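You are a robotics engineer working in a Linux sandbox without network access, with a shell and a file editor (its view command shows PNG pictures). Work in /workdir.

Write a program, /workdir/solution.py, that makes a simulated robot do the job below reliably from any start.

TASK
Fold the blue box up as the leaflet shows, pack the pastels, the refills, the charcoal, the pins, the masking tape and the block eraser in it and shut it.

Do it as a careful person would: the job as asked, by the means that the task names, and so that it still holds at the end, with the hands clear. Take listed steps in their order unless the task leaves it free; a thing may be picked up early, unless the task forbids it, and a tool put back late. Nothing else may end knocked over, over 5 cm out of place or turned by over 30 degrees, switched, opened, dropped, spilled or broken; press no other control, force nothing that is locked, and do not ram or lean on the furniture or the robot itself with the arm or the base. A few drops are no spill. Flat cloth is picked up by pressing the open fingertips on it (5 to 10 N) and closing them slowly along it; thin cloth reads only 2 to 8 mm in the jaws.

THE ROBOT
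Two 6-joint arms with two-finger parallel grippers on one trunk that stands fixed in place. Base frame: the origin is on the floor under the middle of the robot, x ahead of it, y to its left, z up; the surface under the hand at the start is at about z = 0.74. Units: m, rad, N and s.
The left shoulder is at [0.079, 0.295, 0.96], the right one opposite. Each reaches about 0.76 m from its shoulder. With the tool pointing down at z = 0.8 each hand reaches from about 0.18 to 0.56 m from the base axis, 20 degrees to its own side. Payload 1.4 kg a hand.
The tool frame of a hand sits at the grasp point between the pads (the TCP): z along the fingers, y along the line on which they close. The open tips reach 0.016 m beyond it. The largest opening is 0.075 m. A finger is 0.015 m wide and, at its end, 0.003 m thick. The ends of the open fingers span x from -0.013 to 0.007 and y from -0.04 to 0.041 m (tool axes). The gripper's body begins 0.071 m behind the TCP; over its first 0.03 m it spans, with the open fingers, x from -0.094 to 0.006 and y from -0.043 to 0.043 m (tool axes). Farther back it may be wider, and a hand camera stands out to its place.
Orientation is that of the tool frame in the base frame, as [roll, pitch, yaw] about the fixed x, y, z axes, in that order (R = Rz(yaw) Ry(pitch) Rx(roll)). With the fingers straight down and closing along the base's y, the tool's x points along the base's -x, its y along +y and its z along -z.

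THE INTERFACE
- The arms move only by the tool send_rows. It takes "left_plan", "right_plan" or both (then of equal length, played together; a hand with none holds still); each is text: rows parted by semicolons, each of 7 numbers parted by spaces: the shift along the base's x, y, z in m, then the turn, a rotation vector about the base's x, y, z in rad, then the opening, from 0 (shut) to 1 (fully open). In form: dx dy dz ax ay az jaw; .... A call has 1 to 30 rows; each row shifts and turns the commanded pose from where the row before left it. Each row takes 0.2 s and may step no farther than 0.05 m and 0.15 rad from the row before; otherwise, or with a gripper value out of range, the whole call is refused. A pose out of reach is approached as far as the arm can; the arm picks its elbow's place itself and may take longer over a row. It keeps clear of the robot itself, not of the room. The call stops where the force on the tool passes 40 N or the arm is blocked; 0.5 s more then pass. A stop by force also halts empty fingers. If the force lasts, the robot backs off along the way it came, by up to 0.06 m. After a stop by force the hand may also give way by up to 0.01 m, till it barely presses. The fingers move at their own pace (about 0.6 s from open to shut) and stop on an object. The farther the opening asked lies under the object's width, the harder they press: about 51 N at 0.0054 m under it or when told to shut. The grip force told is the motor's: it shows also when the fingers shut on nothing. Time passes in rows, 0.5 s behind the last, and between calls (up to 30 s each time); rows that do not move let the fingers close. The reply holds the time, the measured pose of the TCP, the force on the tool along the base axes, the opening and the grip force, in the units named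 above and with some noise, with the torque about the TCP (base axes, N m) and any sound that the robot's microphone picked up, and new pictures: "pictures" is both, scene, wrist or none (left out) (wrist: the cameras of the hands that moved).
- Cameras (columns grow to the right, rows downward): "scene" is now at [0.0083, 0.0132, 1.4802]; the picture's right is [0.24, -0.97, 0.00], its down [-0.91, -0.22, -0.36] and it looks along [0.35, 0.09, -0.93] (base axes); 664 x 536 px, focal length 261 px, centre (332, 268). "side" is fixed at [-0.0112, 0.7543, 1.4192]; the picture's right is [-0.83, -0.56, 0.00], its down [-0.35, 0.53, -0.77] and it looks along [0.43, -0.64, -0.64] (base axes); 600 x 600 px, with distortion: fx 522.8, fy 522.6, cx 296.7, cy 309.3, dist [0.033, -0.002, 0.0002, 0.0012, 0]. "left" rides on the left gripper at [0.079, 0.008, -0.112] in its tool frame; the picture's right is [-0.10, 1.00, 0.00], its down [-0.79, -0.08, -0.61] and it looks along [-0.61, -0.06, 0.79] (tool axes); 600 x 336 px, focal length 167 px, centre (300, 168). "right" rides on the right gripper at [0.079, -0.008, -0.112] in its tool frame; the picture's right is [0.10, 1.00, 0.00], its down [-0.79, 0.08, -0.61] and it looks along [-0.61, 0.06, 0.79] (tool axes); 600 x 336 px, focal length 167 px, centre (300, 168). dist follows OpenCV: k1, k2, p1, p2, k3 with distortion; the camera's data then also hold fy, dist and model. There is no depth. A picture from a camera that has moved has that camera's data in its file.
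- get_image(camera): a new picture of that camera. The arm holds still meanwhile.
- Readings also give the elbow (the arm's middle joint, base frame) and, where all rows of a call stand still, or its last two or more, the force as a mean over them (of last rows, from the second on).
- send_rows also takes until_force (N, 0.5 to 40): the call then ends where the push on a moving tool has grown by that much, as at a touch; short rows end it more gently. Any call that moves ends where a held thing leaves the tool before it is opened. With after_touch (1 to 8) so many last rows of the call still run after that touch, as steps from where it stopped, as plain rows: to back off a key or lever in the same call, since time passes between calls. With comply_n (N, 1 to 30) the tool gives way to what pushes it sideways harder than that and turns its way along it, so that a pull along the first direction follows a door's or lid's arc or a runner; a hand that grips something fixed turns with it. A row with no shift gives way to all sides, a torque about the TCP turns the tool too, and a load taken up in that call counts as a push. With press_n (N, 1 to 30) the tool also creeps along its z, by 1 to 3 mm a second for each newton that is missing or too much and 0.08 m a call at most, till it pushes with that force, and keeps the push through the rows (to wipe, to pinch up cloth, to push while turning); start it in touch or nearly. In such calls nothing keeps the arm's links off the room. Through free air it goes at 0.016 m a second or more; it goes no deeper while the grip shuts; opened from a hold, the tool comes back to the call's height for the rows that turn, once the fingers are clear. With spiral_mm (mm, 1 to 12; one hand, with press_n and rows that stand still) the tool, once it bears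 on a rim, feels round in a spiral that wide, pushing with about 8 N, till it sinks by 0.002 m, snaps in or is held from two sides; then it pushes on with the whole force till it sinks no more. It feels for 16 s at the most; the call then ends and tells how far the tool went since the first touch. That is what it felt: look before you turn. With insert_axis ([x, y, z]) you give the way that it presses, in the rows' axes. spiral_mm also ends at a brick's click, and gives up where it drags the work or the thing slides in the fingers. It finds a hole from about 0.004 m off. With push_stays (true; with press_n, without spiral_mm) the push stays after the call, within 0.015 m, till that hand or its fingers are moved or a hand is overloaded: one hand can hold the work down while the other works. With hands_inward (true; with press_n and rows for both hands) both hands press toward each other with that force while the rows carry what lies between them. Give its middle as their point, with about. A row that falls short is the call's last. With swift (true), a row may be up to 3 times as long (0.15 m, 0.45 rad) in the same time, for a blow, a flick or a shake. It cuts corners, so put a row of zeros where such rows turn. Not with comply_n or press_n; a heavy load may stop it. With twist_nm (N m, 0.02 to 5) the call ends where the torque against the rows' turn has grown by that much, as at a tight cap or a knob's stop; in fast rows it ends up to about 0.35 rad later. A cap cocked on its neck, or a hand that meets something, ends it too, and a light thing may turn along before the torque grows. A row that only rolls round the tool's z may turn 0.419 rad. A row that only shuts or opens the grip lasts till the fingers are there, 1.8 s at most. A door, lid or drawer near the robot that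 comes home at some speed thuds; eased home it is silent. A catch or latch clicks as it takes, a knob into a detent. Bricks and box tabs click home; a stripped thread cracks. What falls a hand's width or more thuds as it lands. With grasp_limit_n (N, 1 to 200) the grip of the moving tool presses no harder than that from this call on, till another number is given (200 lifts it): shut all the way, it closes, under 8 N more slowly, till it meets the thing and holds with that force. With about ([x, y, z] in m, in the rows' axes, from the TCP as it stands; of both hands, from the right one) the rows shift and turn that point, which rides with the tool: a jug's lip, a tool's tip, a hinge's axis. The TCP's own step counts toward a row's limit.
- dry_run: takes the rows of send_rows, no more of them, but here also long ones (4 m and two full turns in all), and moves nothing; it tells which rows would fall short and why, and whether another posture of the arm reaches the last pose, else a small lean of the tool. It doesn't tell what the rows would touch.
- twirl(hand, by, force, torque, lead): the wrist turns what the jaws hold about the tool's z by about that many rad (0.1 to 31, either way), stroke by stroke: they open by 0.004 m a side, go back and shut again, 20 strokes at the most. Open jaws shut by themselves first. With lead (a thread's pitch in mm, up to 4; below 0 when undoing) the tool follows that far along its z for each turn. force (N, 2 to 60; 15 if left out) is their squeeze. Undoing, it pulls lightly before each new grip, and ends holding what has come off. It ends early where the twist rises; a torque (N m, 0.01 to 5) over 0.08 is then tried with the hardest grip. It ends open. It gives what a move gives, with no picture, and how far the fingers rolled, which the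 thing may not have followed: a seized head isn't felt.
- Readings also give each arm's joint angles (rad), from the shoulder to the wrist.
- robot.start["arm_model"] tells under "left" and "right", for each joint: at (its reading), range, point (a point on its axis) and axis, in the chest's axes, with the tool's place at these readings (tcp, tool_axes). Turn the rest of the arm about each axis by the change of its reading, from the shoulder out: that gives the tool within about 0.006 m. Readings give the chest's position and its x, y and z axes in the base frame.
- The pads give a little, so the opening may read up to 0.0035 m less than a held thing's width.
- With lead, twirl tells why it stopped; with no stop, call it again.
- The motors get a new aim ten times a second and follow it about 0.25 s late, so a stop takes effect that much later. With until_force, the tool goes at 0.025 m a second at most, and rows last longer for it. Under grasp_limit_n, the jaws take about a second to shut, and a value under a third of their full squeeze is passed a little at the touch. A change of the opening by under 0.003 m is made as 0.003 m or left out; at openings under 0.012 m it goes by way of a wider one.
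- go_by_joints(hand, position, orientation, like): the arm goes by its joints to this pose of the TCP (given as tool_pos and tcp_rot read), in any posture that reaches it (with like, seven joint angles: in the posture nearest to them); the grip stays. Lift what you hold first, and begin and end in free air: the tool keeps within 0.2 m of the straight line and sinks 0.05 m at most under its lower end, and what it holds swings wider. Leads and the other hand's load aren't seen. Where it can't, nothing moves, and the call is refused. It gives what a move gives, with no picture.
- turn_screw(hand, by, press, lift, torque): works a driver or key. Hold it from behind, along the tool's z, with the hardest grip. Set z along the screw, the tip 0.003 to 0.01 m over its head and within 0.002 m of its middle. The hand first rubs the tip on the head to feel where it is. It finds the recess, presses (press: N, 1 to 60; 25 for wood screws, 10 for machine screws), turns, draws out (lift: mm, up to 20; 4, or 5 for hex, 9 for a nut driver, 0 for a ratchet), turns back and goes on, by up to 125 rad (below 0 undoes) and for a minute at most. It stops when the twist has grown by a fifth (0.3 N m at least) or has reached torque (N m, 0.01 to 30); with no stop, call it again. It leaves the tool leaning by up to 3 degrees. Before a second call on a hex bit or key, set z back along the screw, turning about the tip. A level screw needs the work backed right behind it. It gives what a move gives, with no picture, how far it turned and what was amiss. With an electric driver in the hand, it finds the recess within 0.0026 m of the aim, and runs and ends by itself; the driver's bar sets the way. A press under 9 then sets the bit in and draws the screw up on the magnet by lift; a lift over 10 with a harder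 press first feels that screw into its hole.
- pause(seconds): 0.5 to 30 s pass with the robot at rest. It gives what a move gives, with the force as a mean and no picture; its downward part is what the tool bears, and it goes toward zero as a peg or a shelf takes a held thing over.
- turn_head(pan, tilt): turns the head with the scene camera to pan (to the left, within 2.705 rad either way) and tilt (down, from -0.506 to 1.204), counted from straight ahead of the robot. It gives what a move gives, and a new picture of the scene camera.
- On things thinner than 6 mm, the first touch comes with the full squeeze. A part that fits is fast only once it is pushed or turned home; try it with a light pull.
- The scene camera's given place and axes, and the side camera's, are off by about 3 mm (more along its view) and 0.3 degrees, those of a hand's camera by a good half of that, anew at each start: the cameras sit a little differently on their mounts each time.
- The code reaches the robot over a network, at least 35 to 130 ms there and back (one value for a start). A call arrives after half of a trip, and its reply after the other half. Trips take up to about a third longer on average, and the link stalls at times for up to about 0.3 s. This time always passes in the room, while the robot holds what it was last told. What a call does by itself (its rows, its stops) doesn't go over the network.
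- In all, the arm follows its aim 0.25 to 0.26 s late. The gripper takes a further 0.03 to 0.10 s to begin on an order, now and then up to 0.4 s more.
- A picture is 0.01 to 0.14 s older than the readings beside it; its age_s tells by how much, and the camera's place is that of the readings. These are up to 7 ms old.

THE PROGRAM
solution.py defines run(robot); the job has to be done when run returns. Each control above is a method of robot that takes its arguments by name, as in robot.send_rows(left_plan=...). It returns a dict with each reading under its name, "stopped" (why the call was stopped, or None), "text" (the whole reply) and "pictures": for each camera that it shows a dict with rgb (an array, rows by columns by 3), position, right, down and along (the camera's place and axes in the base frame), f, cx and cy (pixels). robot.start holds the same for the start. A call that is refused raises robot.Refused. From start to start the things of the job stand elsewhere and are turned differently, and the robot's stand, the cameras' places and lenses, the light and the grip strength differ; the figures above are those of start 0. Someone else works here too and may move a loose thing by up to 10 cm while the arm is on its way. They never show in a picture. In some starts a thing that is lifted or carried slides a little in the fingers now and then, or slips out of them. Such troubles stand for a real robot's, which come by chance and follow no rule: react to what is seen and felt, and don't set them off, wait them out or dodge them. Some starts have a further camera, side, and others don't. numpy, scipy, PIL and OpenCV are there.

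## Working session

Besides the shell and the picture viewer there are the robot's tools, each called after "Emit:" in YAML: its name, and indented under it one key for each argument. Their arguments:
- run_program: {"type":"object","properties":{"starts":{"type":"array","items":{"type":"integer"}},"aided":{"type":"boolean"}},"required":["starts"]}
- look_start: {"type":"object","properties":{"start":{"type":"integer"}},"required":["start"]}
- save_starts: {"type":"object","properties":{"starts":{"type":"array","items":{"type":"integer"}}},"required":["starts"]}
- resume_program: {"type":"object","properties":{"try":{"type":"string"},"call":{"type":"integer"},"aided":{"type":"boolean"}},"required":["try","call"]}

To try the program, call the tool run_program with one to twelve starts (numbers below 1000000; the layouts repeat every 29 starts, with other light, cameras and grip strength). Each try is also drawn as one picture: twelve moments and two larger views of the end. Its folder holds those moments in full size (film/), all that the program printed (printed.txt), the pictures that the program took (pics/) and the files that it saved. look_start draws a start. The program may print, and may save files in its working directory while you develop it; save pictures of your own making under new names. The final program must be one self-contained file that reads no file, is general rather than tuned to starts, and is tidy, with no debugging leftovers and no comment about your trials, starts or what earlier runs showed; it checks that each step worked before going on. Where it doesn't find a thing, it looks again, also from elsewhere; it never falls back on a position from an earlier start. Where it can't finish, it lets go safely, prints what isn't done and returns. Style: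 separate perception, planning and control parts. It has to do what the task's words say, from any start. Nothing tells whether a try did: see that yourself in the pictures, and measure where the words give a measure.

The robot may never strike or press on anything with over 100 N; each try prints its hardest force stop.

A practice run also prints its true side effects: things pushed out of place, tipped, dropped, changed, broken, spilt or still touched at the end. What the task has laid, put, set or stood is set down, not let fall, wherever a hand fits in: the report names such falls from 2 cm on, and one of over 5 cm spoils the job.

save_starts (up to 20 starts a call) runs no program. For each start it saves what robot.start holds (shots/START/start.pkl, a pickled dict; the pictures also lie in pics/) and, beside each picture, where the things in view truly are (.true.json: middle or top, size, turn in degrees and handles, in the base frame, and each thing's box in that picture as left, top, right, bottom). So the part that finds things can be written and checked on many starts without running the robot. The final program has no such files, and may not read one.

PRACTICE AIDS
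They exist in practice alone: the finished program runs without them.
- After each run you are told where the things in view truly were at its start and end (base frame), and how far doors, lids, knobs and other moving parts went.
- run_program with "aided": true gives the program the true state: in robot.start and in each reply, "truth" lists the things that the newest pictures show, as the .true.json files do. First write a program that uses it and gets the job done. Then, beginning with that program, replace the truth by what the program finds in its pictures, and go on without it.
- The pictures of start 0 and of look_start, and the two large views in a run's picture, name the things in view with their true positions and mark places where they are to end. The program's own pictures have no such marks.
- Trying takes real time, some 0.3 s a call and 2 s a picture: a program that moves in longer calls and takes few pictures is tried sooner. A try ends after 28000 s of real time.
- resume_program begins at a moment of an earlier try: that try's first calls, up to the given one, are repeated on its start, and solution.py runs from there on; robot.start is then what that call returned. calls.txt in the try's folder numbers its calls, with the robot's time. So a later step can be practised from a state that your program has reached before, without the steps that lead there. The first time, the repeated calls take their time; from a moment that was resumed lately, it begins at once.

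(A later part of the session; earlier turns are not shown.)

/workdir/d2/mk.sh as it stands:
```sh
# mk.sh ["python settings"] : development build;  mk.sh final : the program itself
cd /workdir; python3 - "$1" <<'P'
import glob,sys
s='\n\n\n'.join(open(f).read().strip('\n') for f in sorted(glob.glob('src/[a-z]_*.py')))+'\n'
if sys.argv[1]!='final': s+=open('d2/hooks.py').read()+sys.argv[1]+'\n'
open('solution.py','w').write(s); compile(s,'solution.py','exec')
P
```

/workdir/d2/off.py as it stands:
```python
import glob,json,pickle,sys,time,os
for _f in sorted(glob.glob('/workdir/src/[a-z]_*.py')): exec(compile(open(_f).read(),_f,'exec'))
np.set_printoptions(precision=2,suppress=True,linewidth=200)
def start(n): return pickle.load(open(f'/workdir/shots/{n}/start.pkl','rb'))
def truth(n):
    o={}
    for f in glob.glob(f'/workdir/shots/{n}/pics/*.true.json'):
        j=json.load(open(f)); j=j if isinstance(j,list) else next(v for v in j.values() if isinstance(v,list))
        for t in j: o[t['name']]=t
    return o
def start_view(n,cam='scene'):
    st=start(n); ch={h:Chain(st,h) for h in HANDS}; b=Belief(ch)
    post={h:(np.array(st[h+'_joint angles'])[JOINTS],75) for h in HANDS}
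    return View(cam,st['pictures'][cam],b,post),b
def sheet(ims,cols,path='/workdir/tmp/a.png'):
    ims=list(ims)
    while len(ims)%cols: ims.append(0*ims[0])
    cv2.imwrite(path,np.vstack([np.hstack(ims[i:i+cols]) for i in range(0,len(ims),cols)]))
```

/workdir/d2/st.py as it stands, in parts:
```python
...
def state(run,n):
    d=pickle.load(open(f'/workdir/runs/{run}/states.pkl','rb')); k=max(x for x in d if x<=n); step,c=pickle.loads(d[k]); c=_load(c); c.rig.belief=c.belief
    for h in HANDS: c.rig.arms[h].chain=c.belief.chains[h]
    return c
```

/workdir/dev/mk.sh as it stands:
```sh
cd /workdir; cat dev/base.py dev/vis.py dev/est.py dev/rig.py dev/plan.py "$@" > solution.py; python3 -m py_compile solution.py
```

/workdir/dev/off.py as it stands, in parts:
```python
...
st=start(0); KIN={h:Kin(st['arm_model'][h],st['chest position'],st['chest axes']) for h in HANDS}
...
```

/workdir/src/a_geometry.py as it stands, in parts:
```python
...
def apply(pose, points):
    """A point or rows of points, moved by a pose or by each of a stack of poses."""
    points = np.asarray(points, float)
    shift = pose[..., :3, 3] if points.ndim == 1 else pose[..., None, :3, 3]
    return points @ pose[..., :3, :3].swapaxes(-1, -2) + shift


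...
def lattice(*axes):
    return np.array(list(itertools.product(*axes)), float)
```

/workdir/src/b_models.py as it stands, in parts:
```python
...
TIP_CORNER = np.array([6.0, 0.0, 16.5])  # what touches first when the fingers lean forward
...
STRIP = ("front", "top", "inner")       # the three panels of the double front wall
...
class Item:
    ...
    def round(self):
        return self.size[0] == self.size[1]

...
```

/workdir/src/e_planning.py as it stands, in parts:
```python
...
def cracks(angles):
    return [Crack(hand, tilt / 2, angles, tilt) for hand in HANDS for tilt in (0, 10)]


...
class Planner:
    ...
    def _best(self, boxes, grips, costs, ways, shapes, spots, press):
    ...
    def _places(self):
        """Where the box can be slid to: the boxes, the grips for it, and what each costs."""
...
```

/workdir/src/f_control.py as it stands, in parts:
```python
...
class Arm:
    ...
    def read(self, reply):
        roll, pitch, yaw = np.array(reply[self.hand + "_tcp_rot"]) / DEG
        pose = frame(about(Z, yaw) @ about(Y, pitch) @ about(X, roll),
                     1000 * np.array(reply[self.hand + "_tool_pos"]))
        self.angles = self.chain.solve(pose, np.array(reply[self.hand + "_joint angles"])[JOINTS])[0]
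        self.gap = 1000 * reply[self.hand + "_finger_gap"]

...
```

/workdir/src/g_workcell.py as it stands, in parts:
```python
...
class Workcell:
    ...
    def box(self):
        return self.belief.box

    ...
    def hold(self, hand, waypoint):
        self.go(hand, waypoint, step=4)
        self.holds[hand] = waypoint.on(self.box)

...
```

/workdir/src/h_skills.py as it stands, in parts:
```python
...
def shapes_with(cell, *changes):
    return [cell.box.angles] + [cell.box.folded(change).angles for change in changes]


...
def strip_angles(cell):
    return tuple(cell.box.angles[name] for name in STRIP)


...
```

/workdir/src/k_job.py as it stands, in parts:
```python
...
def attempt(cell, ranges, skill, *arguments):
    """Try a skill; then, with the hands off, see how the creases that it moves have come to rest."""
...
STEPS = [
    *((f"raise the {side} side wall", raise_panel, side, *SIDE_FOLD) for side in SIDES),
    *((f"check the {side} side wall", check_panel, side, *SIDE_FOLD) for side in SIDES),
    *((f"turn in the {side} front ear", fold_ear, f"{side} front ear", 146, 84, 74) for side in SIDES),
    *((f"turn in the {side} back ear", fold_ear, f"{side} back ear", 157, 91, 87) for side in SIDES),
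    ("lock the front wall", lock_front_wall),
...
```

```bash
cd /workdir; sed -n 1,330p src/e_planning.py
```

```text
# ======================================================================================
# Planning
# ======================================================================================

class Waypoint(NamedTuple):
    """A pose of the tool, its opening, and the load that its point `at` puts on the work."""
    pose: np.ndarray
    gap: float
    force: np.ndarray = ZERO
    at: np.ndarray = TIP
    moment: np.ndarray = ZERO

    def shifted(self, u=0, v=0, z=0):
        return Waypoint(frame(origin=(u, v, z)) @ self.pose, self.gap, at=self.at)

    def opened(self, gap):
        return self._replace(gap=gap)

    def on(self, box):
        """From the box frame to the base frame."""
        turn = box.pose[:3, :3]
        return self._replace(pose=box.pose @ self.pose, force=turn @ self.force,
                             moment=turn @ self.moment)

    @property
    def wrench(self):
        return np.r_[self.force, np.cross(self.pose[:3, :3] @ self.at, self.force) + self.moment]


def hand_at(point, yaw=0, tilt=0, roll=0, gap=0, force=ZERO, at=TIP, moment=ZERO):
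    """The tool with its point `at` on a point; the fingers lean by tilt toward the yaw."""
    turn, at = about(Z, yaw) @ about(Y, -tilt) @ about(X, roll) @ DOWN, np.array(at, float)
    return Waypoint(frame(turn, point - turn @ at), gap, np.array(force, float), at, moment)


PARKED = {hand: Waypoint(frame(DOWN, (250, 450 * SIDE[hand], 1000)), OPEN) for hand in HANDS}
HOVER = 72          # height from which the fingertips come down, over the walls


# ---- the ways to do each fold, in the box frame --------------------------------------

@dataclass
class Way:
    """One way to do a step.  Its cost is in mm of clearance that it is worth giving up."""
    hand: str
    cost: float

    def keys(self):
        """Waypoints that stand for the whole motion."""
        raise NotImplementedError

    def partner_keys(self):
        """What the other hand does meanwhile, key by key."""
        return []

    def footing(self):
        """Points that need the table under them."""
        return np.empty((0, 3))

    def brinks(self):
        """Points that may be over the table or beyond it, but not right at its edge."""
        return np.empty((0, 3))


@dataclass
class Straddle(Way):
    """The fingers stand on either side of a panel; sense tells which one is outside."""
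    name: str
    angle: float
    offset: float
    sense: int

    def __post_init__(self):
        self.panel = PANELS[self.name]
        self.origin = np.r_[self.panel.hinge, 0] + self.offset * self.panel.axis
        self.yaw = self.panel.outward - 90 * self.sense
        self.span = self.panel.depth * cos(self.angle)


@dataclass
class Pinch(Straddle):
    """Lifts a flat panel: one finger presses inside its crease, the other takes up its edge."""
    roll: float
    INSET, PRESS, DRAW, LEVEL = 7, 23, 6, -3.2

    def pose(self, inset, height, gap, roll, opening, press=0, share=0):
        back = 3 * (roll > 0)
        point = self.origin - (inset + back * cos(roll)) * self.panel.across + height * Z
        inner = np.array([0, -self.sense * (gap / 2 + back), TIP[2]])
        waypoint = hand_at(point, self.yaw, 0, self.sense * roll, opening, -press * Z, inner)
        return waypoint._replace(at=inner + self.sense * gap * share * Y)

    def above(self):
        return self.pose(10, HOVER, OPEN, 0, OPEN)

    def lowered(self, height, press=0):
        gap = self.INSET + self.span + 9
        return self.pose(self.INSET, height, gap, self.LEVEL, gap, press, 0.45)

    def drawing(self, waypoint):
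        """With a pull that bears the outer finger harder on the edge."""
        return waypoint._replace(force=waypoint.force - self.DRAW * self.panel.across)

    def shut(self):
        return self.drawing(self.pose(self.INSET - 1, CARD, self.INSET + self.span - 1, self.LEVEL, 0,
                                      self.PRESS, 0.45))

    def inset(self, tool, gap):
        return (self.origin - apply(tool, [0, -self.sense * gap / 2, TIP[2]])) @ self.panel.across

    def rolling(self, inset, gap):
        return [self.drawing(self.pose(inset, CARD, gap, roll, 0, self.PRESS - 3))
                for roll in np.linspace(0, self.roll, 10)]

    def leaving(self, inset, gap, held):
        """The fingers open wide only once the lower one is off the card."""
        return [self.pose(inset, 6, gap + 10, self.roll, held + 7)] * 3 + [
            self.pose(inset, 8, gap + 20, self.roll, OPEN), self.pose(15, 14, OPEN, 0, OPEN), self.above()]

    def keys(self):
        return [self.above(), self.lowered(CARD), self.leaving(self.INSET, self.span + 7, 0)[3]]

    def footing(self):
        return np.array([self.origin - 4 * self.panel.across])

    def brinks(self):
        return np.array([self.origin + (self.span + 3) * self.panel.across])


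@dataclass
class Sweep(Straddle):
    """Bends a lifted panel over, to a peak from which it springs back to upright."""
    tilt: float
    peak: float
    GAP = 45

    def pose(self, out, height, force=ZERO):
        at = [TIP_CORNER[0] * (self.tilt > 0), self.sense * self.GAP / 2, TIP[2]]
        return hand_at(self.origin + out * self.panel.across + height * Z, self.yaw, self.tilt, 0,
                       self.GAP, force, at)

    def at_angle(self, angle, effort=1):
        depth, across = self.panel.depth, self.panel.across
        moment = effort * crease_moment(self.name, angle, self.angle)
        if angle <= 90:
            lap = np.interp(angle, [40, 70], [min(11, depth * sin(self.angle) + 0.5), 11])
            push = max(5 * effort, moment / depth / max(sin(angle), 0.6))
            return self.pose(depth * cos(angle) + CARD / 2 * sin(angle),
                             CARD / 2 + depth * sin(angle) - lap, -push * across)
        radius = depth - 11
        if self.name in SIDES:      # far over, the ears' feet bear on the flat walls
            moment += effort * np.interp(angle, [130, 145], [0, 150])
        return self.pose(radius * cos(angle) + CARD / 2 * sin(angle),
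                         CARD / 2 * (1 - cos(angle)) + radius * sin(angle),
                         moment / radius * (cos(angle) * Z - sin(angle) * across))

    def beside(self, off, up):
        return self.at_angle(self.angle).shifted(*(off * self.panel.across + up * Z))

    def above(self):
        return self.pose(self.span + 14, HOVER)

    def stages(self):
        """The angles on the way: up to about upright, well beyond, and to the peak."""
        angles = np.r_[np.arange(self.angle + 6, 50, 6), np.linspace(max(52, self.angle), self.peak, 10)]
        return [part for part in np.split(angles, np.searchsorted(angles, (100, 125))) if len(part)]

    def urged(self, angle, extra):
        """With an extra push across the crease."""
        waypoint = self.at_angle(angle)
        return waypoint._replace(force=waypoint.force - extra * sin(angle) * self.panel.across)

    def lag(self, tool, angle):
        waypoint = self.at_angle(angle)
        return (apply(tool, waypoint.at) - apply(waypoint.pose, waypoint.at)) @ self.panel.across

    def leaving(self):
        return [self.at_angle(angle, max(0, (angle - 90) / (self.peak - 89)))
                for angle in np.arange(self.peak, 89, -22)] + [self.pose(20, HOVER)]

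    def keys(self):
        return [self.above(), self.beside(14, 0), self.at_angle(90), self.at_angle(self.peak)]


@dataclass
class EarTurn(Way):
    """Takes an ear of an upright side wall from above and turns it in; first is the hand's turn."""
    name: str
    angle: float
    wall: float
    first: float
    peak: float
    GAP, HEIGHT = 50, 28

    def pose(self, turn, gap, height=HEIGHT, place=None):
        hinge = PANELS[self.name].hinge
        side, end = np.sign(hinge)
        way = direction(end * (90 + side * (turn if place is None else place)))
        point = np.array([side * PANELS["far"].hinge[0], hinge[1]]) + (42 if side > 0 else 37) * way
        return hand_at(np.r_[point, height], end * (90 + side * turn) + 180 * (side > 0), gap=gap)

    def around(self, height=HEIGHT):
        lean = 30 * cos(self.wall) * np.sign(PANELS[self.name].hinge[0])
        return self.pose(self.first, self.GAP, height, self.angle).shifted(u=lean)

    def turning(self, start, end):
        return [self.pose(turn, 0) for turn in np.linspace(start, end, int(abs(end - start) / 6) + 2)[1:]]

    def keys(self):
        return [self.around(HOVER), self.around(), self.pose(90, 22, HOVER)] + [
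            self.pose(turn, 0) for turn in np.linspace(self.first, self.peak, 9)]


STRIP_FOOT = np.array([PANELS["front"].hinge[1], CARD / 2])


def is_raised(strip):
    return strip[0] > 12 or sum(strip) > 55


def strip_point(angles, beyond):
    """(v, z) on the middle plane of the front strip, beyond the inner wall's crease or before it."""
    front, top, inner = (direction(180 - total) for total in np.cumsum(angles))
    return (STRIP_FOOT + PANELS["front"].depth * front
            + (PANELS["top"].depth + min(beyond, 0)) * top + max(beyond, 0) * inner)


@dataclass
class Crack(Way):
    """Takes up the front strip and bends its two close creases, one after the other.

    Card goes on bending where it has once given way.  So the jaws hold the inner crease
    straight, with their tips at the upper one, while that one is bent.
    """
    angles: tuple
    tilt: float
    OFFSET, WEDGE, LOOSE, HELD = -15, 43, 25, 16
    UPRIGHT, LEANING, FLATTENED = (82, 0, 0), (58, 35, 0), (76, 0, 12)

    def pose(self, point, slope, gap=0, moment=0, force=(0, 0)):
        """The tip of the outer finger on a point."""
        at = [TIP_CORNER[0] if self.tilt else TIP[0], (CARD - max(gap, CARD)) / 2, TIP[2]]
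        turn = about(X, 90 - slope) @ about(Y, -self.tilt) @ DOWN
        return Waypoint(frame(turn, np.r_[self.OFFSET, point] - turn @ at), gap, np.r_[0, force],
                        np.array(at), -moment * X)

    def along(self, angles, beyond, gap=0, moment=None):
        """With a moment in the crease that is bent, and that of the front wall's own crease."""
        spring = np.clip(6 * (angles[0] - 42), -150, 220)
        push = 0 if moment is None else (spring - moment) / (48 + max(beyond, 0))
        return self.pose(strip_point(angles, beyond), sum(angles), gap, moment or 0,
                         push * direction(90 - angles[0]))

    def bending(self, start, end, beyond, moment):
        count = int(abs(np.subtract(end, start)).max() / 10) + 2
        return [self.along(angles, beyond, 0, moment) for angles in np.linspace(start, end, count)[1:]]

    @property
    def taken(self):
        """The strip's angles when it is first gripped."""
        return (20, 20, 50) if is_raised(self.angles) else (58, 3, 26)

    def approach(self):
        """Two waypoints in free air, then those that bring the inner wall between the fingers."""
        edge = strip_point(self.angles, PANELS["inner"].depth)
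        if is_raised(self.angles):
            outside = min(edge[0], strip_point(self.angles, 0)[0]) - 15
            return [self.pose((outside, z), 90, OPEN) for z in (edge[1] + 30, edge[1] + 10, 42)] + [
                self.along(self.taken, self.HELD, 20, -100)]
        under = min(16, (edge[1] - 5.5) / sin(self.WEDGE))
        tip = edge + under * direction(-self.WEDGE)
        return [self.pose(tip + shift, self.WEDGE, self.LOOSE) for shift in ((-25, 50), (-14, 1), (-2, 0))] + [
            self.along(angles, beyond, self.LOOSE, -120) for angles, beyond in (
                ((8, 5, 32), 41 - under), ((30, 6, 28), 25), ((55, 5, 25), 20), ((66, 3, 24), 16))] + [
            self.along(self.taken, self.HELD, 14, -60)]

    def regripping(self):
        """The outer finger goes round the kink, and sets the front wall up from below."""
        return [self.pose(point, slope, gap) for point, slope, gap in (
            ((-125, 58), 75, 42), ((-141, 46), 65, 48), ((-138, 11), 52, 48), ((-115, 10), 50, 48))] + [
            self.along((front, 0, 0), -12, gap, moment)
            for front, gap, moment in ((50, 40, 0), (65, 28, -40), (82, 17, -60))]

    @staticmethod
    def beyond(tool):
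        """How far the fingertips are beyond the inner crease of the straight strip."""
        return length(apply(tool, TIP)[1:] - STRIP_FOOT) - PANELS["front"].depth - PANELS["top"].depth

    @staticmethod
    def bend(tool):
        """By how much the strip is bent between its foot and the fingers."""
        return heading(apply(tool, TIP)[1:] - STRIP_FOOT) - heading(-tool[1:3, 2])

    def keys(self):
        return self.approach() + self.regripping()[2::2] + [
            self.along((16, 8, 104), self.HELD), self.along((16, 112, 0), -6),
            self.along((76, 48, 0), -6), self.along((60, 55, 0), 55, 37)]


@dataclass
class Tuck(Way):
    """Rolls the front wall up and its inner wall over, and presses the tabs into the floor."""
    tilt: float
    OFFSET, ROLL = -8, 57

    def pose(self, point, gap, roll, force=(0, 0)):
        """The leading finger on a point."""
        return hand_at(np.r_[self.OFFSET, point], 0, self.tilt, roll, gap, np.r_[0, force], [0, gap / 2, TIP[2]])

    def behind(self, point, push=0):
        """The trailing finger on a point."""
        return self.pose(point + OPEN * direction(self.ROLL), OPEN, self.ROLL, (push, 0))

    def over(self, total):
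        """The leading finger on the inner wall, the three creases adding up to a total."""
        push, press = (np.interp(total, [158, 180, 205, 230], values) for values in ([5, 4, 3, 1], [0, -3, -4, -4]))
        point = (-69, 52) + 33 * direction(180 - total) + CARD / 2 * direction(270 - total)
        span = point - (-77, 32)
        roll = np.clip(heading(span), 0, self.ROLL)
        return self.pose(point, span[0] / cos(roll), roll, (push, press))

    def clamp(self, height, press=0):
        return self.pose((-66, height), 9.5, -1, (0, -press)).opened(0)

    def start(self):
        return self.behind((-140, 14))

    def raising(self):
        return [self.behind(point, push) for point, push in (
            ((-114, 13), 0), ((-99, 23), 2), ((-88, 31), 4), ((-77, 34), 5))]
```

```bash
cd /workdir; export OMP_NUM_THREADS=1 OPENBLAS_NUM_THREADS=1; cat d2/st.py; sed -n 330,440p src/e_planning.py; grep -n "def arm_balls" -A22 src/b_models.py; grep -n "RADII\|HAND_BODY\|PALM" src/b_models.py
```

```text
exec(open('/workdir/d2/off.py').read()); exec(open('/workdir/d2/hooks.py').read().split("def _dump")[0].split("_call=Rig.call")[0])
_h=open('/workdir/d2/hooks.py').read(); exec(_h[_h.index('def _load'):_h.index('_STATES={}')])
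def state(run,n):
    d=pickle.load(open(f'/workdir/runs/{run}/states.pkl','rb')); k=max(x for x in d if x<=n); step,c=pickle.loads(d[k]); c=_load(c); c.rig.belief=c.belief
    for h in HANDS: c.rig.arms[h].chain=c.belief.chains[h]
    return c
            ((-114, 13), 0), ((-99, 23), 2), ((-88, 31), 4), ((-77, 34), 5))]

    def rolling(self):
        return [self.over(total) for total in np.linspace(130, 230, 6)] + [
            self.pose((-51, 16), 25, -1), self.pose((-56, 13), 19.5, -1)]

    def keys(self):
        return [self.start().shifted(0, -10, 50), self.start(), *self.raising(), *self.rolling()[::2],
                self.clamp(86)]


@dataclass
class Press(Way):
    """Presses with the shut fingers on the top of the front wall, or on the lid behind it."""
    v: float
    tilt: float

    def pose(self, height=47, press=0):
        return hand_at([0, self.v, height], 0, self.tilt, 0, 0, -press * Z)

    def keys(self):
        return [self.pose(HOVER + 25), self.pose()]


@dataclass
class WallGrip(Way):
    """Takes an upright wall from above."""
    name: str
    offset: float
    sense: int
    tilt: float

    def pose(self, height=27, gap=0):
        panel = PANELS[self.name]
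        middle = np.r_[panel.hinge, height] + self.offset * panel.axis
        middle -= 3.3 * (self.name == "front") * panel.across
        return hand_at(middle, panel.outward - 90 * self.sense, self.tilt, gap=gap)

    def keys(self):
        return [self.pose(HOVER, 48), self.pose()]


@dataclass
class Drag(Way):
    """Both hands press on the flat blank, far apart."""
    offset: float
    turn: float
    SPOTS = {"left": 225, "right": -100}

    def pair(self, height=CARD, press=0):
        return [hand_at([self.offset, self.SPOTS[hand], height], self.turn - 22 * SIDE[hand], 10, 0, 15,
                        -press * Z, TIP_CORNER) for hand in HANDS]

    def keys(self):
        return [self.pair(HOVER)[0], self.pair()[0]]

    def partner_keys(self):
        return [self.pair(HOVER)[1], self.pair()[1]]

    def footing(self):
        return np.array([[self.offset - 10, v, 0] for v in self.SPOTS.values()])


def lid_point(back, lid, along, flap=0, down=0, out=0):
    """(v, z) so far along the lid, then down the flap, then off the outer face."""
    return (np.array([PANELS["back"].hinge[1], CARD / 2]) + 47.1 * direction(back)
            + along * direction(back + lid) + down * direction(back + lid + flap)
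            + out * direction(back + lid + flap - 90))


@dataclass
class LidWay(Way):
    """The left hand works on the lid, from behind; the right hand holds the front wall."""
    back: float
    lid: float
    flap: float
    tilt: float
    MIDDLE, LID = -5, PANELS["lid"].depth

    def holding(self, height=27, gap=0, force=(0, 0), moment=0):
        """The moment presses the back of the floor on the table."""
        return hand_at([self.MIDDLE, -70.8, height], gap=gap, force=np.r_[0, force], moment=-moment * X)

    def partner_keys(self):
        return [self.holding(HOVER + 12, 35)] + [self.holding()] * (len(self.keys()) - 1)


@dataclass
class LidLift(LidWay):
    """Takes the flap and lifts the lid with the back wall, pulling the two into line."""

    def pose(self, back, down=21, gap=0, lift=0):
        rise = back - self.back
        flap = self.flap - min(0.5 * rise, 15)
        point = lid_point(back, self.lid, self.LID + min(0.3 * rise, 8) * (lift > 0), flap, down)
        return hand_at(np.r_[self.MIDDLE, point], 0, self.tilt, back + self.lid + flap - 90, gap,
                       np.r_[0, lift * direction(back + 90)])

    def keys(self):
        return [self.pose(self.back, 75, 30), self.pose(self.back), self.pose(25), self.pose(50),
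                self.pose(24, 65, 30)]


@dataclass
class LidPush(LidWay):
    """Pushes the lifted lid up from below till the back wall stands."""

    def pose(self, back, off=0, push=0):
        slope = max(back, 48)
        point = lid_point(back, self.lid, self.LID, out=CARD / 2) - 22 * direction(slope) + (off, 0)
        return hand_at(np.r_[self.MIDDLE, point], 0, self.tilt, -58, 0,
106:def arm_balls(chain, angles, gap):
107-    pose, points, _ = chain.forward(angles)
108-    spread = np.outer([1, -1, 1, -1] + [0] * 9, Y) * np.asarray(gap)[..., None, None] / 2
109-    return np.concatenate([apply(pose, HAND_BALLS[:, :3] + spread), LINK_BALLS[:, :6] @ points], -2)
110-
111-
112-CARD = 2.8
113-
114-
115-@dataclass(frozen=True)
116-class Panel:
117-    """A piece of the blank, in the box frame with the blank flat."""
118-    parent: str
119-    hinge: tuple        # a point on its crease
120-    outward: float      # heading from the crease to the opposite edge
121-    outline: list
122-
123-    @property
124-    def across(self):
125-        return np.r_[direction(self.outward), 0]
126-
127-    @property
128-    def axis(self):
90:RADII = np.r_[HAND_BALLS[:, 3], LINK_BALLS[:, 6]]
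91:PALM = lattice(np.linspace(-94, 6, 6), np.linspace(-43, 43, 5), [-71, -101])
92:HAND_BODY = np.r_[PALM, lattice([30, 60, 80, 98], [-22, 0, 22], [-100, -135]),
103:    return np.r_[HAND_BODY, finger_points(gap, 1), finger_points(gap, -1)]
```

```bash
cd /workdir; cat src/f_control.py
```

```text
# ======================================================================================
# Control
# ======================================================================================

class Trouble(Exception):
    """An attempt that has to be broken off."""


class Slipped(Trouble):
    """What the fingers held has left them."""


class Arm:
    """Turns wanted joint angles and loads into rows, allowing for friction, sag and softness."""
    PLAY = np.array([1, 4, 1, 9, 8.5, 9]) / 1000                # rad that friction holds back
    STIFFNESS = np.array([200, 350, 250, 19, 10.5, 9]) * 1000   # N mm per rad

    def __init__(self, hand, chain, reply):
        self.hand, self.chain, self.sag = hand, chain, np.zeros(6)
        self.read(reply)
        self.opening = min(self.gap, OPEN)
        self.anchor()

    def read(self, reply):
        roll, pitch, yaw = np.array(reply[self.hand + "_tcp_rot"]) / DEG
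        pose = frame(about(Z, yaw) @ about(Y, pitch) @ about(X, roll),
                     1000 * np.array(reply[self.hand + "_tool_pos"]))
        self.angles = self.chain.solve(pose, np.array(reply[self.hand + "_joint angles"])[JOINTS])[0]
        self.gap = 1000 * reply[self.hand + "_finger_gap"]

    def anchor(self, commanded=None):
        """Go on from where the arm is; a stop has made that its commanded pose."""
        self.wanted = self.expected = self.aimed = self.angles
        self.commanded = self.chain.forward(self.angles)[0] if commanded is None else commanded
        self.goal, self.wrench = None, np.zeros(6)

    def take_back(self, rows, remark):
        """The call ended in the first of these rows; the remark tells by how much that fell short."""
        short, pose = re.search(r"short by ([\d.]+) m and ([\d.]+) rad", remark), self.commanded
        size = length(rows[0][:3]) + 0.2 * length(rows[0][3:6]) + 1e-9
        share = min((float(short[1]) + 0.2 * float(short[2])) / size, 1) if short else 0
        for row in [share * rows[0], *rows[1:]][::-1]:
            pose = twisted(-np.r_[1000 * row[:3], row[3:6]], pose[:3, 3]) @ pose
        self.anchor(pose)

    def learn_sag(self, trust):
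        """For an arm at rest in free air.  Part of each miss is chance."""
        self.sag = self.sag + trust * (self.expected - self.angles)
        self.expected = self.angles

    def row(self, angles, opening, wrench):
        lead = angles - self.expected
        self.aimed = np.where(abs(lead) > 3e-4,
                              angles + self.sag + self.PLAY * np.clip(lead / 0.0015, -1, 1), self.aimed)
        self.expected = np.clip(self.expected, self.aimed - self.sag - self.PLAY,
                                self.aimed - self.sag + self.PLAY)
        loaded = self.aimed + self.chain.jacobian(angles)[1].T @ wrench / self.STIFFNESS
        command = self.chain.forward(np.clip(loaded, self.chain.low + 0.002, self.chain.high - 0.002))[0]
        step = difference(command, self.commanded)
        self.wanted, self.commanded, self.opening, self.wrench = angles, command, opening, wrench
        return np.r_[step[:3] / 1000, step[3:], np.clip(opening / OPEN, 0, 1)]


class Rig:
    """Moves the hands to where they should truly be.  All waypoints are in the base frame."""

    def __init__(self, robot):
        self.robot = robot
        self.belief = Belief({hand: Chain(robot.start, hand) for hand in HANDS})
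        self.arms = {hand: Arm(hand, self.belief.chains[hand], robot.start) for hand in HANDS}
        self.clicks = 0

    def call(self, control, **arguments):
        try:
            reply = getattr(self.robot, control)(**arguments)
        except self.robot.Refused as refusal:
            raise Trouble(f"{control} was refused: {refusal}") from None
        if "left_tool_pos" in reply:
            for arm in self.arms.values():
                arm.read(reply)
        self.clicks += str(reply.get("heard", "")).count("click")
        return reply

    def postures(self):
        return {hand: (arm.angles, arm.gap) for hand, arm in self.arms.items()}

    def tool(self, hand):
        return self.belief.tool_pose(hand, self.arms[hand].angles)

    def aim(self, hand):
        arm = self.arms[hand]
        return self.belief.tool_pose(hand, arm.wanted) if arm.goal is None else arm.goal

    def here(self, hand):
        return Waypoint(self.aim(hand), self.arms[hand].opening)

    def readings_for(self, hand, pose, near=None):
        if near is None:
            near = self.belief.true_chain(hand).solve(pose)[0]
        angles, miss = self.belief.readings_for(hand, pose, near)
        if miss > 6:
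            raise Trouble(f"out of the {hand} hand's reach")
        return angles

    def move(self, paths, step=35, turn=0.11, dwell=0, sudden=False, **options):
        """Straight from waypoint to waypoint.  Sudden: the fingers get their opening at once."""
        tracks = {hand: [] for hand in paths}
        last = {hand: (self.aim(hand), self.arms[hand].opening, self.arms[hand].wrench) for hand in paths}
        for stage in zip(*paths.values()):
            count = 1
            for hand, end in zip(paths, stage):
                way = difference(end.pose, last[hand][0])
                count = max(count, int(np.ceil(max(length(way[:3]) / step, length(way[3:]) / turn,
                                                   length(end.force - last[hand][2][:3]) / 8) - 1e-6)))
            for hand, end in zip(paths, stage):
                pose, gap, wrench = last[hand]
                gap = end.gap if sudden else gap
                for share in np.arange(1, count + 1) / count:
                    near = tracks[hand][-1][0] if tracks[hand] else self.arms[hand].wanted
                    tracks[hand].append((self.readings_for(hand, blend(pose, end.pose, share), near),
                                         gap + share * (end.gap - gap), wrench + share * (end.wrench - wrench)))
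                last[hand] = (end.pose, end.gap, end.wrench)
        self._play(tracks, dwell, **options)
        for hand in paths:
            self.arms[hand].goal = last[hand][0]

    def swing(self, routes, goals, **options):
        """From node to node of each route by the joints, through free air."""
        tracks = {}
        for hand, nodes in routes.items():
            legs = zip([self.arms[hand].wanted] + nodes, nodes)
            tracks[hand] = [(angles, goals[hand].gap, np.zeros(6)) for a, b in legs
                            for angles in np.linspace(a, b, int(abs(b - a).max() / 0.09) + 2)[1:]]
        count = max(map(len, tracks.values()))
        self._play({hand: track + track[-1:] * (count - len(track)) for hand, track in tracks.items()},
                   2, **options)
        for hand in routes:
            self.arms[hand].goal = goals[hand].pose
            self.arms[hand].learn_sag(0.6)

    def settle(self, hand):
        """Nudge a hand in free air if it is not where it should be."""
        for _ in range(2):
            self.arms[hand].learn_sag(0.5)
            if length(apply(self.tool(hand), TIP) - apply(self.aim(hand), TIP)) <= 2:
                break
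            self.move({hand: [self.here(hand)]}, dwell=1)

    def _play(self, tracks, dwell, carrying=False, **options):
        stages = list(zip(*tracks.values()))
        stages += stages[-1:] * dwell
        while stages:
            rows, owners = [], []
            for index, stage in enumerate(stages):
                steps = np.array([self.arms[hand].row(*point) for hand, point in zip(tracks, stage)])
                parts = int(max(length(steps[:, :3]).max() / 0.0495, length(steps[:, 3:6]).max() / 0.149)) + 1
                steps[:, :6] /= parts
                rows += [steps] * parts
                owners += [index] * parts
            done = self._send(list(tracks), rows, carrying, options)
            stages = stages[owners[done] + 1:] if done < len(rows) else []

    def _send(self, hands, rows, carrying, options):
        """The number of rows that ran.  Card that springs out of the fingers is no trouble."""
        for first in range(0, len(rows), 30):
            plans = {hand + "_plan": "; ".join(" ".join(f"{value:.5f}" for value in row[k])
                                               for row in rows[first:first + 30])
                     for k, hand in enumerate(hands)}
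            reply = self.call("send_rows", **plans, **options)
            remarks = {hand: str(reply[key]) for hand in hands for key in reply
                       if key.startswith(hand + " hand out of reach")}
            reason = reply["stopped"] or "; ".join(remarks.values())
            if not reason:
                continue
            row = re.search(r"row (\d+)", reason)
            last = min(first + int(row[1]) - 1, len(rows) - 1) if row else first
            for k, hand in enumerate(hands):
                if reply["stopped"]:
                    self.arms[hand].anchor()
                else:
                    self.arms[hand].take_back([row[k] for row in rows[last:]], remarks.get(hand, ""))
            if "left the tool" not in reason:
                raise Trouble(reason)
            if carrying:
                raise Slipped(reason)
            return last
        return len(rows)
```

```bash
cd /workdir; export OMP_NUM_THREADS=1 OPENBLAS_NUM_THREADS=1; cat > tmp/q1.py <<'E'
exec(open('/workdir/d2/st.py').read())
for run,n in [('108_start145',282),('108_start146',255),('108_start143',237),('108_start148',252),('108_start137',321),('108_start121',224),('108_start122',217),('108_start123',266)]:
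    c=state(run,n); P=c.planner; out=[]
    for spots in (lattice((0,-40,40),(35,50,62)), lattice((0,-40,40,-70),(35,50,62)), np.array([(0,66),(-40,66),(-70,66),(40,66)])):
        ways=cracks(strip_angles(c)); 
        a=P._best([c.box],[None],[0],ways,shapes_with(c),spots,23); b=P._best(*P._places(),ways,shapes_with(c),spots,23)
        out.append('%.0f/%.0f at %s h%s'%(a.room,b.room,b.box and (round(b.box.x),round(b.box.y),round(b.box.yaw)),b.hold and apply(b.hold.pose,TIP_CORNER)[:2].round()))
    print(run,'box %.0f %.0f %.0f'%(c.box.x,c.box.y,c.box.yaw),len(P._places()[0]),out)
E
python3 tmp/q1.py; sed -n 70,110p src/b_models.py
```

```text
108_start145 box 417 53 -8 464 ['-99/-4 at (375, -15, 24) h[ 0. 62.]', '-99/-4 at (375, -15, 24) h[ 0. 62.]', '-99/-6 at (375, -15, 32) h[ 0. 66.]']
108_start146 box 365 -65 4 688 ['-8/-2 at (365, -90, 24) h[ 0. 62.]', '-8/-2 at (365, -90, 24) h[ 0. 62.]', '-8/-2 at (475, -120, 0) h[ 0. 66.]']
108_start143 box 359 74 -8 415 ['-99/2 at (345, 45, 32) h[ 0. 62.]', '-99/2 at (345, 45, 32) h[ 0. 62.]', '-99/3 at (335, 45, 24) h[ 0. 66.]']
108_start148 box 378 -15 -2 854 ['-7/1 at (355, -120, 16) h[ 0. 62.]', '-7/1 at (355, -120, 16) h[ 0. 62.]', '-5/0 at (345, -90, 24) h[ 0. 66.]']
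108_start137 box 364 -28 3 755 ['3/8 at (385, -15, 24) h[ 0. 62.]', '3/8 at (385, -15, 24) h[ 0. 62.]', '0/5 at (405, -45, 8) h[ 0. 66.]']
108_start121 box 359 -37 -6 699 ['1/6 at (375, -75, 0) h[ 0. 62.]', '1/6 at (375, -75, 0) h[ 0. 62.]', '3/11 at (455, -105, 0) h[ 0. 66.]']
108_start122 box 393 -10 -6 904 ['-25/1 at (375, -30, 24) h[ 0. 62.]', '-25/1 at (375, -30, 24) h[ 0. 62.]', '-21/-1 at (355, -30, 8) h[ 0. 66.]']
108_start123 box 398 -18 -16 1338 ['-27/4 at (375, -75, 0) h[ 0. 62.]', '-27/4 at (375, -75, 0) h[ 0. 62.]', '-23/10 at (365, -45, 24) h[ 0. 66.]']
            step *= 0.5 / np.maximum(abs(step).max(-1, keepdims=True), 0.5)
            angles = np.clip(angles + step, self.low, self.high)
        return angles, length(error)

    def slack(self, angles):
        """The way left to a joint's stop or to the stretched elbow."""
        return np.minimum(np.minimum(angles - self.low, self.high - angles).min(-1),
                          angles[..., 2] - 0.58)


# The arm as balls.  On the hand: x, y, z and radius in the tool frame, the first four
# riding on the fingers.  On the links: shares of the joints' points, and radius.
HAND_BALLS = np.array([
    [-7, -23, -5, 13], [1, 6, 2, 6], [-4, 7, -51, 8], [-5, 15, -26, 14], [-76, 50, -66, 4],
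    [-76, -50, -66, 4], [-5, 40, -68, 10], [-6, -44, -60, 11], [-63, 4, -93, 26],
    [-40, -7, -135, 32], [80, 0, -119, 30], [29, -5, -121, 14], [-52, 5, -184, 36]], float)
LINK_BALLS = np.array([
    [0, 0, 1, 0, 0, 0, 53], [0, 0, 0, 1, 0, 0, 50], [0, 0, .33, .67, 0, 0, 39],
    [0, 0, .67, .33, 0, 0, 44], [0, 0, 0, 0, 1, 0, 47], [0, 0, 0, .5, .5, 0, 50],
    [0, .25, .75, 0, 0, 0, 55], [0, .5, .5, 0, 0, 0, 55], [0, .75, .25, 0, 0, 0, 55]])
RADII = np.r_[HAND_BALLS[:, 3], LINK_BALLS[:, 6]]
PALM = lattice(np.linspace(-94, 6, 6), np.linspace(-43, 43, 5), [-71, -101])
HAND_BODY = np.r_[PALM, lattice([30, 60, 80, 98], [-22, 0, 22], [-100, -135]),
                  lattice([-79, -44, -9], [-35, 0, 35], [-130, -165])]


def finger_points(gap, side, heights=(8, 20, 32, 44, 58, 72)):
    """Points on one finger (tool frame), at these distances from its tip."""
    return np.array([[x, side * (gap / 2 + y), TIP[2] - height] for height in heights
                     for x in (-9 - 0.45 * height, -1.5, 6) for y in (0, 3 + 0.28 * height)])


def hand_points(gap):
    return np.r_[HAND_BODY, finger_points(gap, 1), finger_points(gap, -1)]


def arm_balls(chain, angles, gap):
    pose, points, _ = chain.forward(angles)
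    spread = np.outer([1, -1, 1, -1] + [0] * 9, Y) * np.asarray(gap)[..., None, None] / 2
    return np.concatenate([apply(pose, HAND_BALLS[:, :3] + spread), LINK_BALLS[:, :6] @ points], -2)
```

```bash
cd /workdir; cat > tmp/x1.py <<'E'
RESUME=('108_start146',255,8); UNTIL=8; WATCH=('crack_strip',); CAMS=('scene',)
STEPS[8]=('x',lambda c:attempt(c,dict(zip(STRIP, [(0, 90, 15), (9, 99, 30), (8, 98, 18)])),crack_strip))
E
bash d2/mk.sh "$(cat tmp/x1.py)"; python3 -c "import solution" && echo ok
```

```text
ok
```

Emit:
resume_program:
  try: "108_start146"
  call: 255
  aided: true

```text
start 146: the program ran to its end; ended at 633 s after 55 calls; force stops 0; side effects: none; picture: runs/109_start146/film.png
truly, at the start (base frame, m): blue box middle [0.463, -0.062, 0.741], turned 42.0 degrees; pastels middle [0.514, 0.29, 0.753], turned 92.0 degrees; blue box inside top [0.462, -0.06, 0.743], turned 42.0 degrees; refills middle [0.359, -0.353, 0.753], turned 174.0 degrees; charcoal middle [0.429, 0.293, 0.753], turned 82.0 degrees; pins middle [0.344, -0.437, 0.753], turned 164.0 degrees; masking tape middle [0.344, 0.295, 0.754], turned 91.0 degrees; block eraser middle [0.329, -0.52, 0.753], turned 173.0 degrees; blue box left side middle [0.373, -0.141, 0.741], turned to 0.0 degrees (shut 90.0, open 0.0); blue box left front ear middle [0.44, -0.216, 0.741], turned to -0.0 degrees (shut 90.0, open 0.0); blue box left back ear middle [0.309, -0.069, 0.741], turned to 0.0 degrees (shut 90.0, open 0.0); blue box front wall middle [0.528, -0.135, 0.741], turned to -0.0 degrees (shut 90.0, open 0.0); felt pad middle [0.429, 0.293, 0.742], turned 88.0 degrees; blue box wall top middle [0.546, -0.155, 0.741], turned to -0.0 degrees (shut 90.0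, open 0.0); blue box back wall middle [0.398, 0.011, 0.741], turned to -0.0 degrees (shut 90.0, open 0.0); blue box inner wall middle [0.563, -0.175, 0.741], turned to -0.0 degrees (shut 90.0, open 0.0)
truly, at the end (base frame, m): blue box middle [0.36, -0.067, 0.741], turned 5.0 degrees; pastels middle [0.514, 0.291, 0.753], turned 92.0 degrees; blue box inside top [0.36, -0.065, 0.743], turned 5.0 degrees; refills middle [0.359, -0.353, 0.753], turned 174.0 degrees; charcoal middle [0.429, 0.294, 0.753], turned 82.0 degrees; pins middle [0.344, -0.437, 0.753], turned 164.0 degrees; masking tape middle [0.344, 0.297, 0.754], turned 91.0 degrees; block eraser middle [0.329, -0.52, 0.753], turned 173.0 degrees; cork pad middle [0.344, -0.437, 0.742], turned 170.0 degrees; blue box inner wall middle [0.371, -0.184, 0.801], turned to 33.3 degrees (shut 90.0, open 0.0); felt pad middle [0.429, 0.294, 0.742], turned 88.0 degrees; blue box lid flap middle [0.336, 0.21, 0.742], turned to 0.1 degrees (shut 90.0, open 0.0); blue box wall top middle [0.37, -0.177, 0.776], turned to 1.5 degrees (shut 90.0, open 0.0); blue box left front ear middle [0.295, -0.147, 0.77], turned to 83.6 degrees (shut 90.0, open 0.0); blue box front wall middle [0.368, -0.158, 0.758], turned to 43.5 degrees (shut 90.0, open 0.0); rocker button middle [0.58, -0.53, 0.748], turned -90.0 degrees
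truly, parts that move: blue box left side turns from 90 (shut) to 0 (open) degrees: 0 at the start, 0 to 144.2 on the way, 80.5 at the end; blue box left front ear turns from 90 (shut) to 0 (open) degrees: -0 at the start, -17.4 to 145.2 on the way, 83.6 at the end; blue box left back ear turns from 90 (shut) to 0 (open) degrees: 0 at the start, -17.7 to 155.8 on the way, 89.5 at the end; blue box front wall turns from 90 (shut) to 0 (open) degrees: -0 at the start, -0.3 to 81.9 on the way, 43.5 at the end; blue box wall top turns from 90 (shut) to 0 (open) degrees: -0 at the start, -6.4 to 11.2 on the way, 1.5 at the end; blue box back wall turns from 90 (shut) to 0 (open) degrees: -0 at the start, -1.2 to 9.2 on the way, -0 at the end; blue box inner wall turns from 90 (shut) to 0 (open) degrees: -0 at the start, -0 to 92.1 on the way, 33.3 at the end; blue box lid flap turns from 90 (shut) to 0 (open) degrees: 0 at the start, 0 to 0.2 on the way, 0.1 at the end
| 8@255 [Trouble the wall top does not bend] cr:44,10/2,28/36 FAILED t=633 cpu=3
```

```bash
cd /workdir; cut -c1-220 runs/109_start146/trace.txt
```

```text
#255 STEP 8 x
#255 Crack  room 18 hand=right cost=0 tilt=0  hold 0,100 
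#258   see prepare:2518 l 176/182 box 366,-69,4 (err 3.0,-0.9,-0.7) 
#260   touch prepare:2518 l -0.2 -> -0.1 mount [-0.5  0.2  1. ] F 6
#263   see crack_strip:2596 r 161/166 box 365,-68,4 (err 1.5,0.5,-0.7) 
#265      crack_strip:2597  |r -14,-156,25.1 -14,-173,6.6 g25.3 G0 F-1,0,4 |l 10,104,3.6 -3,96,3.4 g15.2 G0 F3,-3,7 |box 364,-68,741 y5 t0 inn=22 nfe=83 nbe=90 fbe=88
#267      crack_strip:2598  |r -15,-88,64.6 -15,-102,63.7 g14.3 G1 F5,1,-2 |l 10,103,3.9 -3,95,3.7 g15.2 G0 F2,-2,10 |box 364,-67,748 y5 t5 fro=53 top=3 inn=26 bac=5
#269      crack_strip:2599  |r -15,-102,62.4 -15,-105,62.2 g2.2 G54 F4,2,0 |l 11,104,4.0 -2,96,3.8 g15.2 G0 F2,-3,8 |box 364,-67,747 y5 t5 inn=27
#271      crack_strip:2601  |r -14,-119,28.1 -14,-121,29.5 g2.2 G54 F-3,-4,5 |l 10,105,2.7 -3,97,2.5 g15.2 G0 F2,-2,11 |box 365,-68,741 y5 t0 fro=25 top=11 inn=92 bac=-0
#273      crack_strip:2602  |r -14,-87,72.2 -14,-89,72.2 g2.2 G54 F5,-1,0 |l 9,101,4.2 -5,94,4.1 g15.2 G0 F2,1,9 |box 364,-67,749 y5 t6 fro=67 top=-2 inn=17 bac=6 nfe=85
#274 STOP crack_strip:2603 stopped in row 18 (right hand): the held thing left the tool; the commanded pose is now the measured
#275      crack_strip:2603  |r -16,-64,46.2 -15,-79,43.8 g15.6 G2 F0,-2,1 |l 11,99,6.6 -2,91,6.5 g15.2 G0 F-2,2,5 |box 364,-67,750 y5 t7 fro=72 inn=26 bac=7
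#277      crack_strip:2605  |r -16,-65,47.5 -16,-77,45.6 g11.4 G4 F0,-4,-2 |l 8,102,3.9 -5,94,3.9 g15.2 G0 F2,-0,12 |box 363,-67,751 y5 t7 pas 514,291,753 y92 t0 cha 429,294,753 y82 t0 mas 344,297,754 y91 t0 fro=73 top=-
#279      crack_strip:2609  |r -16,-73,46.2 -16,-76,45.8 g2.9 G11 F6,-2,0 |l 8,102,3.8 -5,95,3.7 g15.2 G0 F1,-0,13 |box 363,-66,751 y5 t7 top=-6 inn=12
#281      crack_strip:2610  |r -17,-82,36.6 -17,-84,36.5 g2.4 G54 F-1,12,2 |l 9,106,1.3 -4,99,1.0 g15.2 G0 F1,-4,15 |box 364,-69,746 y5 t4 fro=82 top=-2 inn=8 bac=4 nfe=88
#283      crack_strip:2613  |r -16,-76,45.3 -16,-78,44.9 g2.2 G54 F7,-2,-0 |l 8,101,3.7 -5,94,3.6 g15.2 G1 F1,-1,13 |box 364,-69,750 y5 t7 fro=74 top=-3 bac=7 nfe=86
#285      crack_strip:2605  |r -17,-64,51.0 -17,-76,49.1 g11.2 G4 F2,-7,-2 |l 8,101,4.1 -5,93,4.0 g15.2 G0 F1,1,12 |box 364,-68,752 y5 t8 inn=15 bac=8
#287      crack_strip:2608  |r -17,-65,48.8 -16,-76,46.8 g11.2 G4 F-4,-8,3 |l 8,101,4.1 -5,93,4.0 g15.2 G0 F1,0,11 |box 364,-68,751 y5 t8 fro=76
#289      crack_strip:2609  |r -17,-75,48.5 -17,-77,48.1 g2.6 G12 F3,-3,-2 |l 8,101,3.7 -5,94,3.6 g15.2 G0 F-2,1,14 |box 363,-68,752 y5 t8 fro=73 top=-5 inn=9
#291      crack_strip:2610  |r -17,-83,40.0 -17,-88,39.9 g4.2 G20 F-4,7,1 |l 9,106,1.6 -4,99,1.3 g15.2 G0 F1,-6,13 |box 364,-69,748 y5 t5 fro=76 top=2 inn=11 bac=5
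#293      crack_strip:2613  |r -16,-75,48.6 -16,-78,48.1 g2.6 G11 F6,-1,0 |l 8,101,3.8 -6,93,3.7 g15.2 G1 F3,1,13 |box 364,-68,752 y5 t8 fro=73 top=-4 inn=9 bac=8
#295      crack_strip:2605  |r -16,-64,53.7 -16,-76,51.6 g12.3 G4 F4,-6,0 |l 8,100,4.2 -5,93,4.1 g15.2 G0 F2,1,11 |box 364,-68,753 y5 t9 top=-3 inn=16 bac=9
#297      crack_strip:2608  |r -16,-63,51.7 -16,-76,49.5 g12.5 G4 F1,-7,3 |l 8,100,4.2 -5,93,4.1 g15.2 G0 F2,1,11 |box 364,-68,753 y5 t9 fro=74
#299      crack_strip:2609  |r -16,-75,50.7 -16,-77,50.3 g2.2 G54 F6,-1,-2 |l 8,101,4.0 -5,93,3.9 g15.2 G0 F0,1,11 |box 364,-68,753 y5 t9 fro=72 top=-4 inn=9
#301      crack_strip:2610  |r -17,-82,42.2 -17,-84,42.1 g2.2 G54 F-4,7,0 |l 9,106,1.3 -4,98,1.0 g15.2 G0 F3,-4,15 |box 364,-69,749 y5 t6 fro=80 top=-3 bac=6 nfe=88
#303      crack_strip:2613  |r -16,-76,50.7 -16,-78,50.3 g2.2 G54 F4,-2,-2 |l 8,100,3.9 -5,93,3.7 g15.2 G0 F0,0,12 |box 364,-69,753 y5 t9 fro=72 inn=7 bac=9 nfe=86
#303 TROUBLE Trouble the wall top does not bend
#309   see measure:2380 r 153/157 box 360,-63,5 (err 0.2,3.7,-0.5) fro=44/45 top=10/2 inn=28/36 s0.98 s0.93 s0.93
#309 => @255 crack_strip () box 360,-63,5 (err 0.2,3.7,-0.5) fro=44/45 top=10/2 inn=28/36
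```

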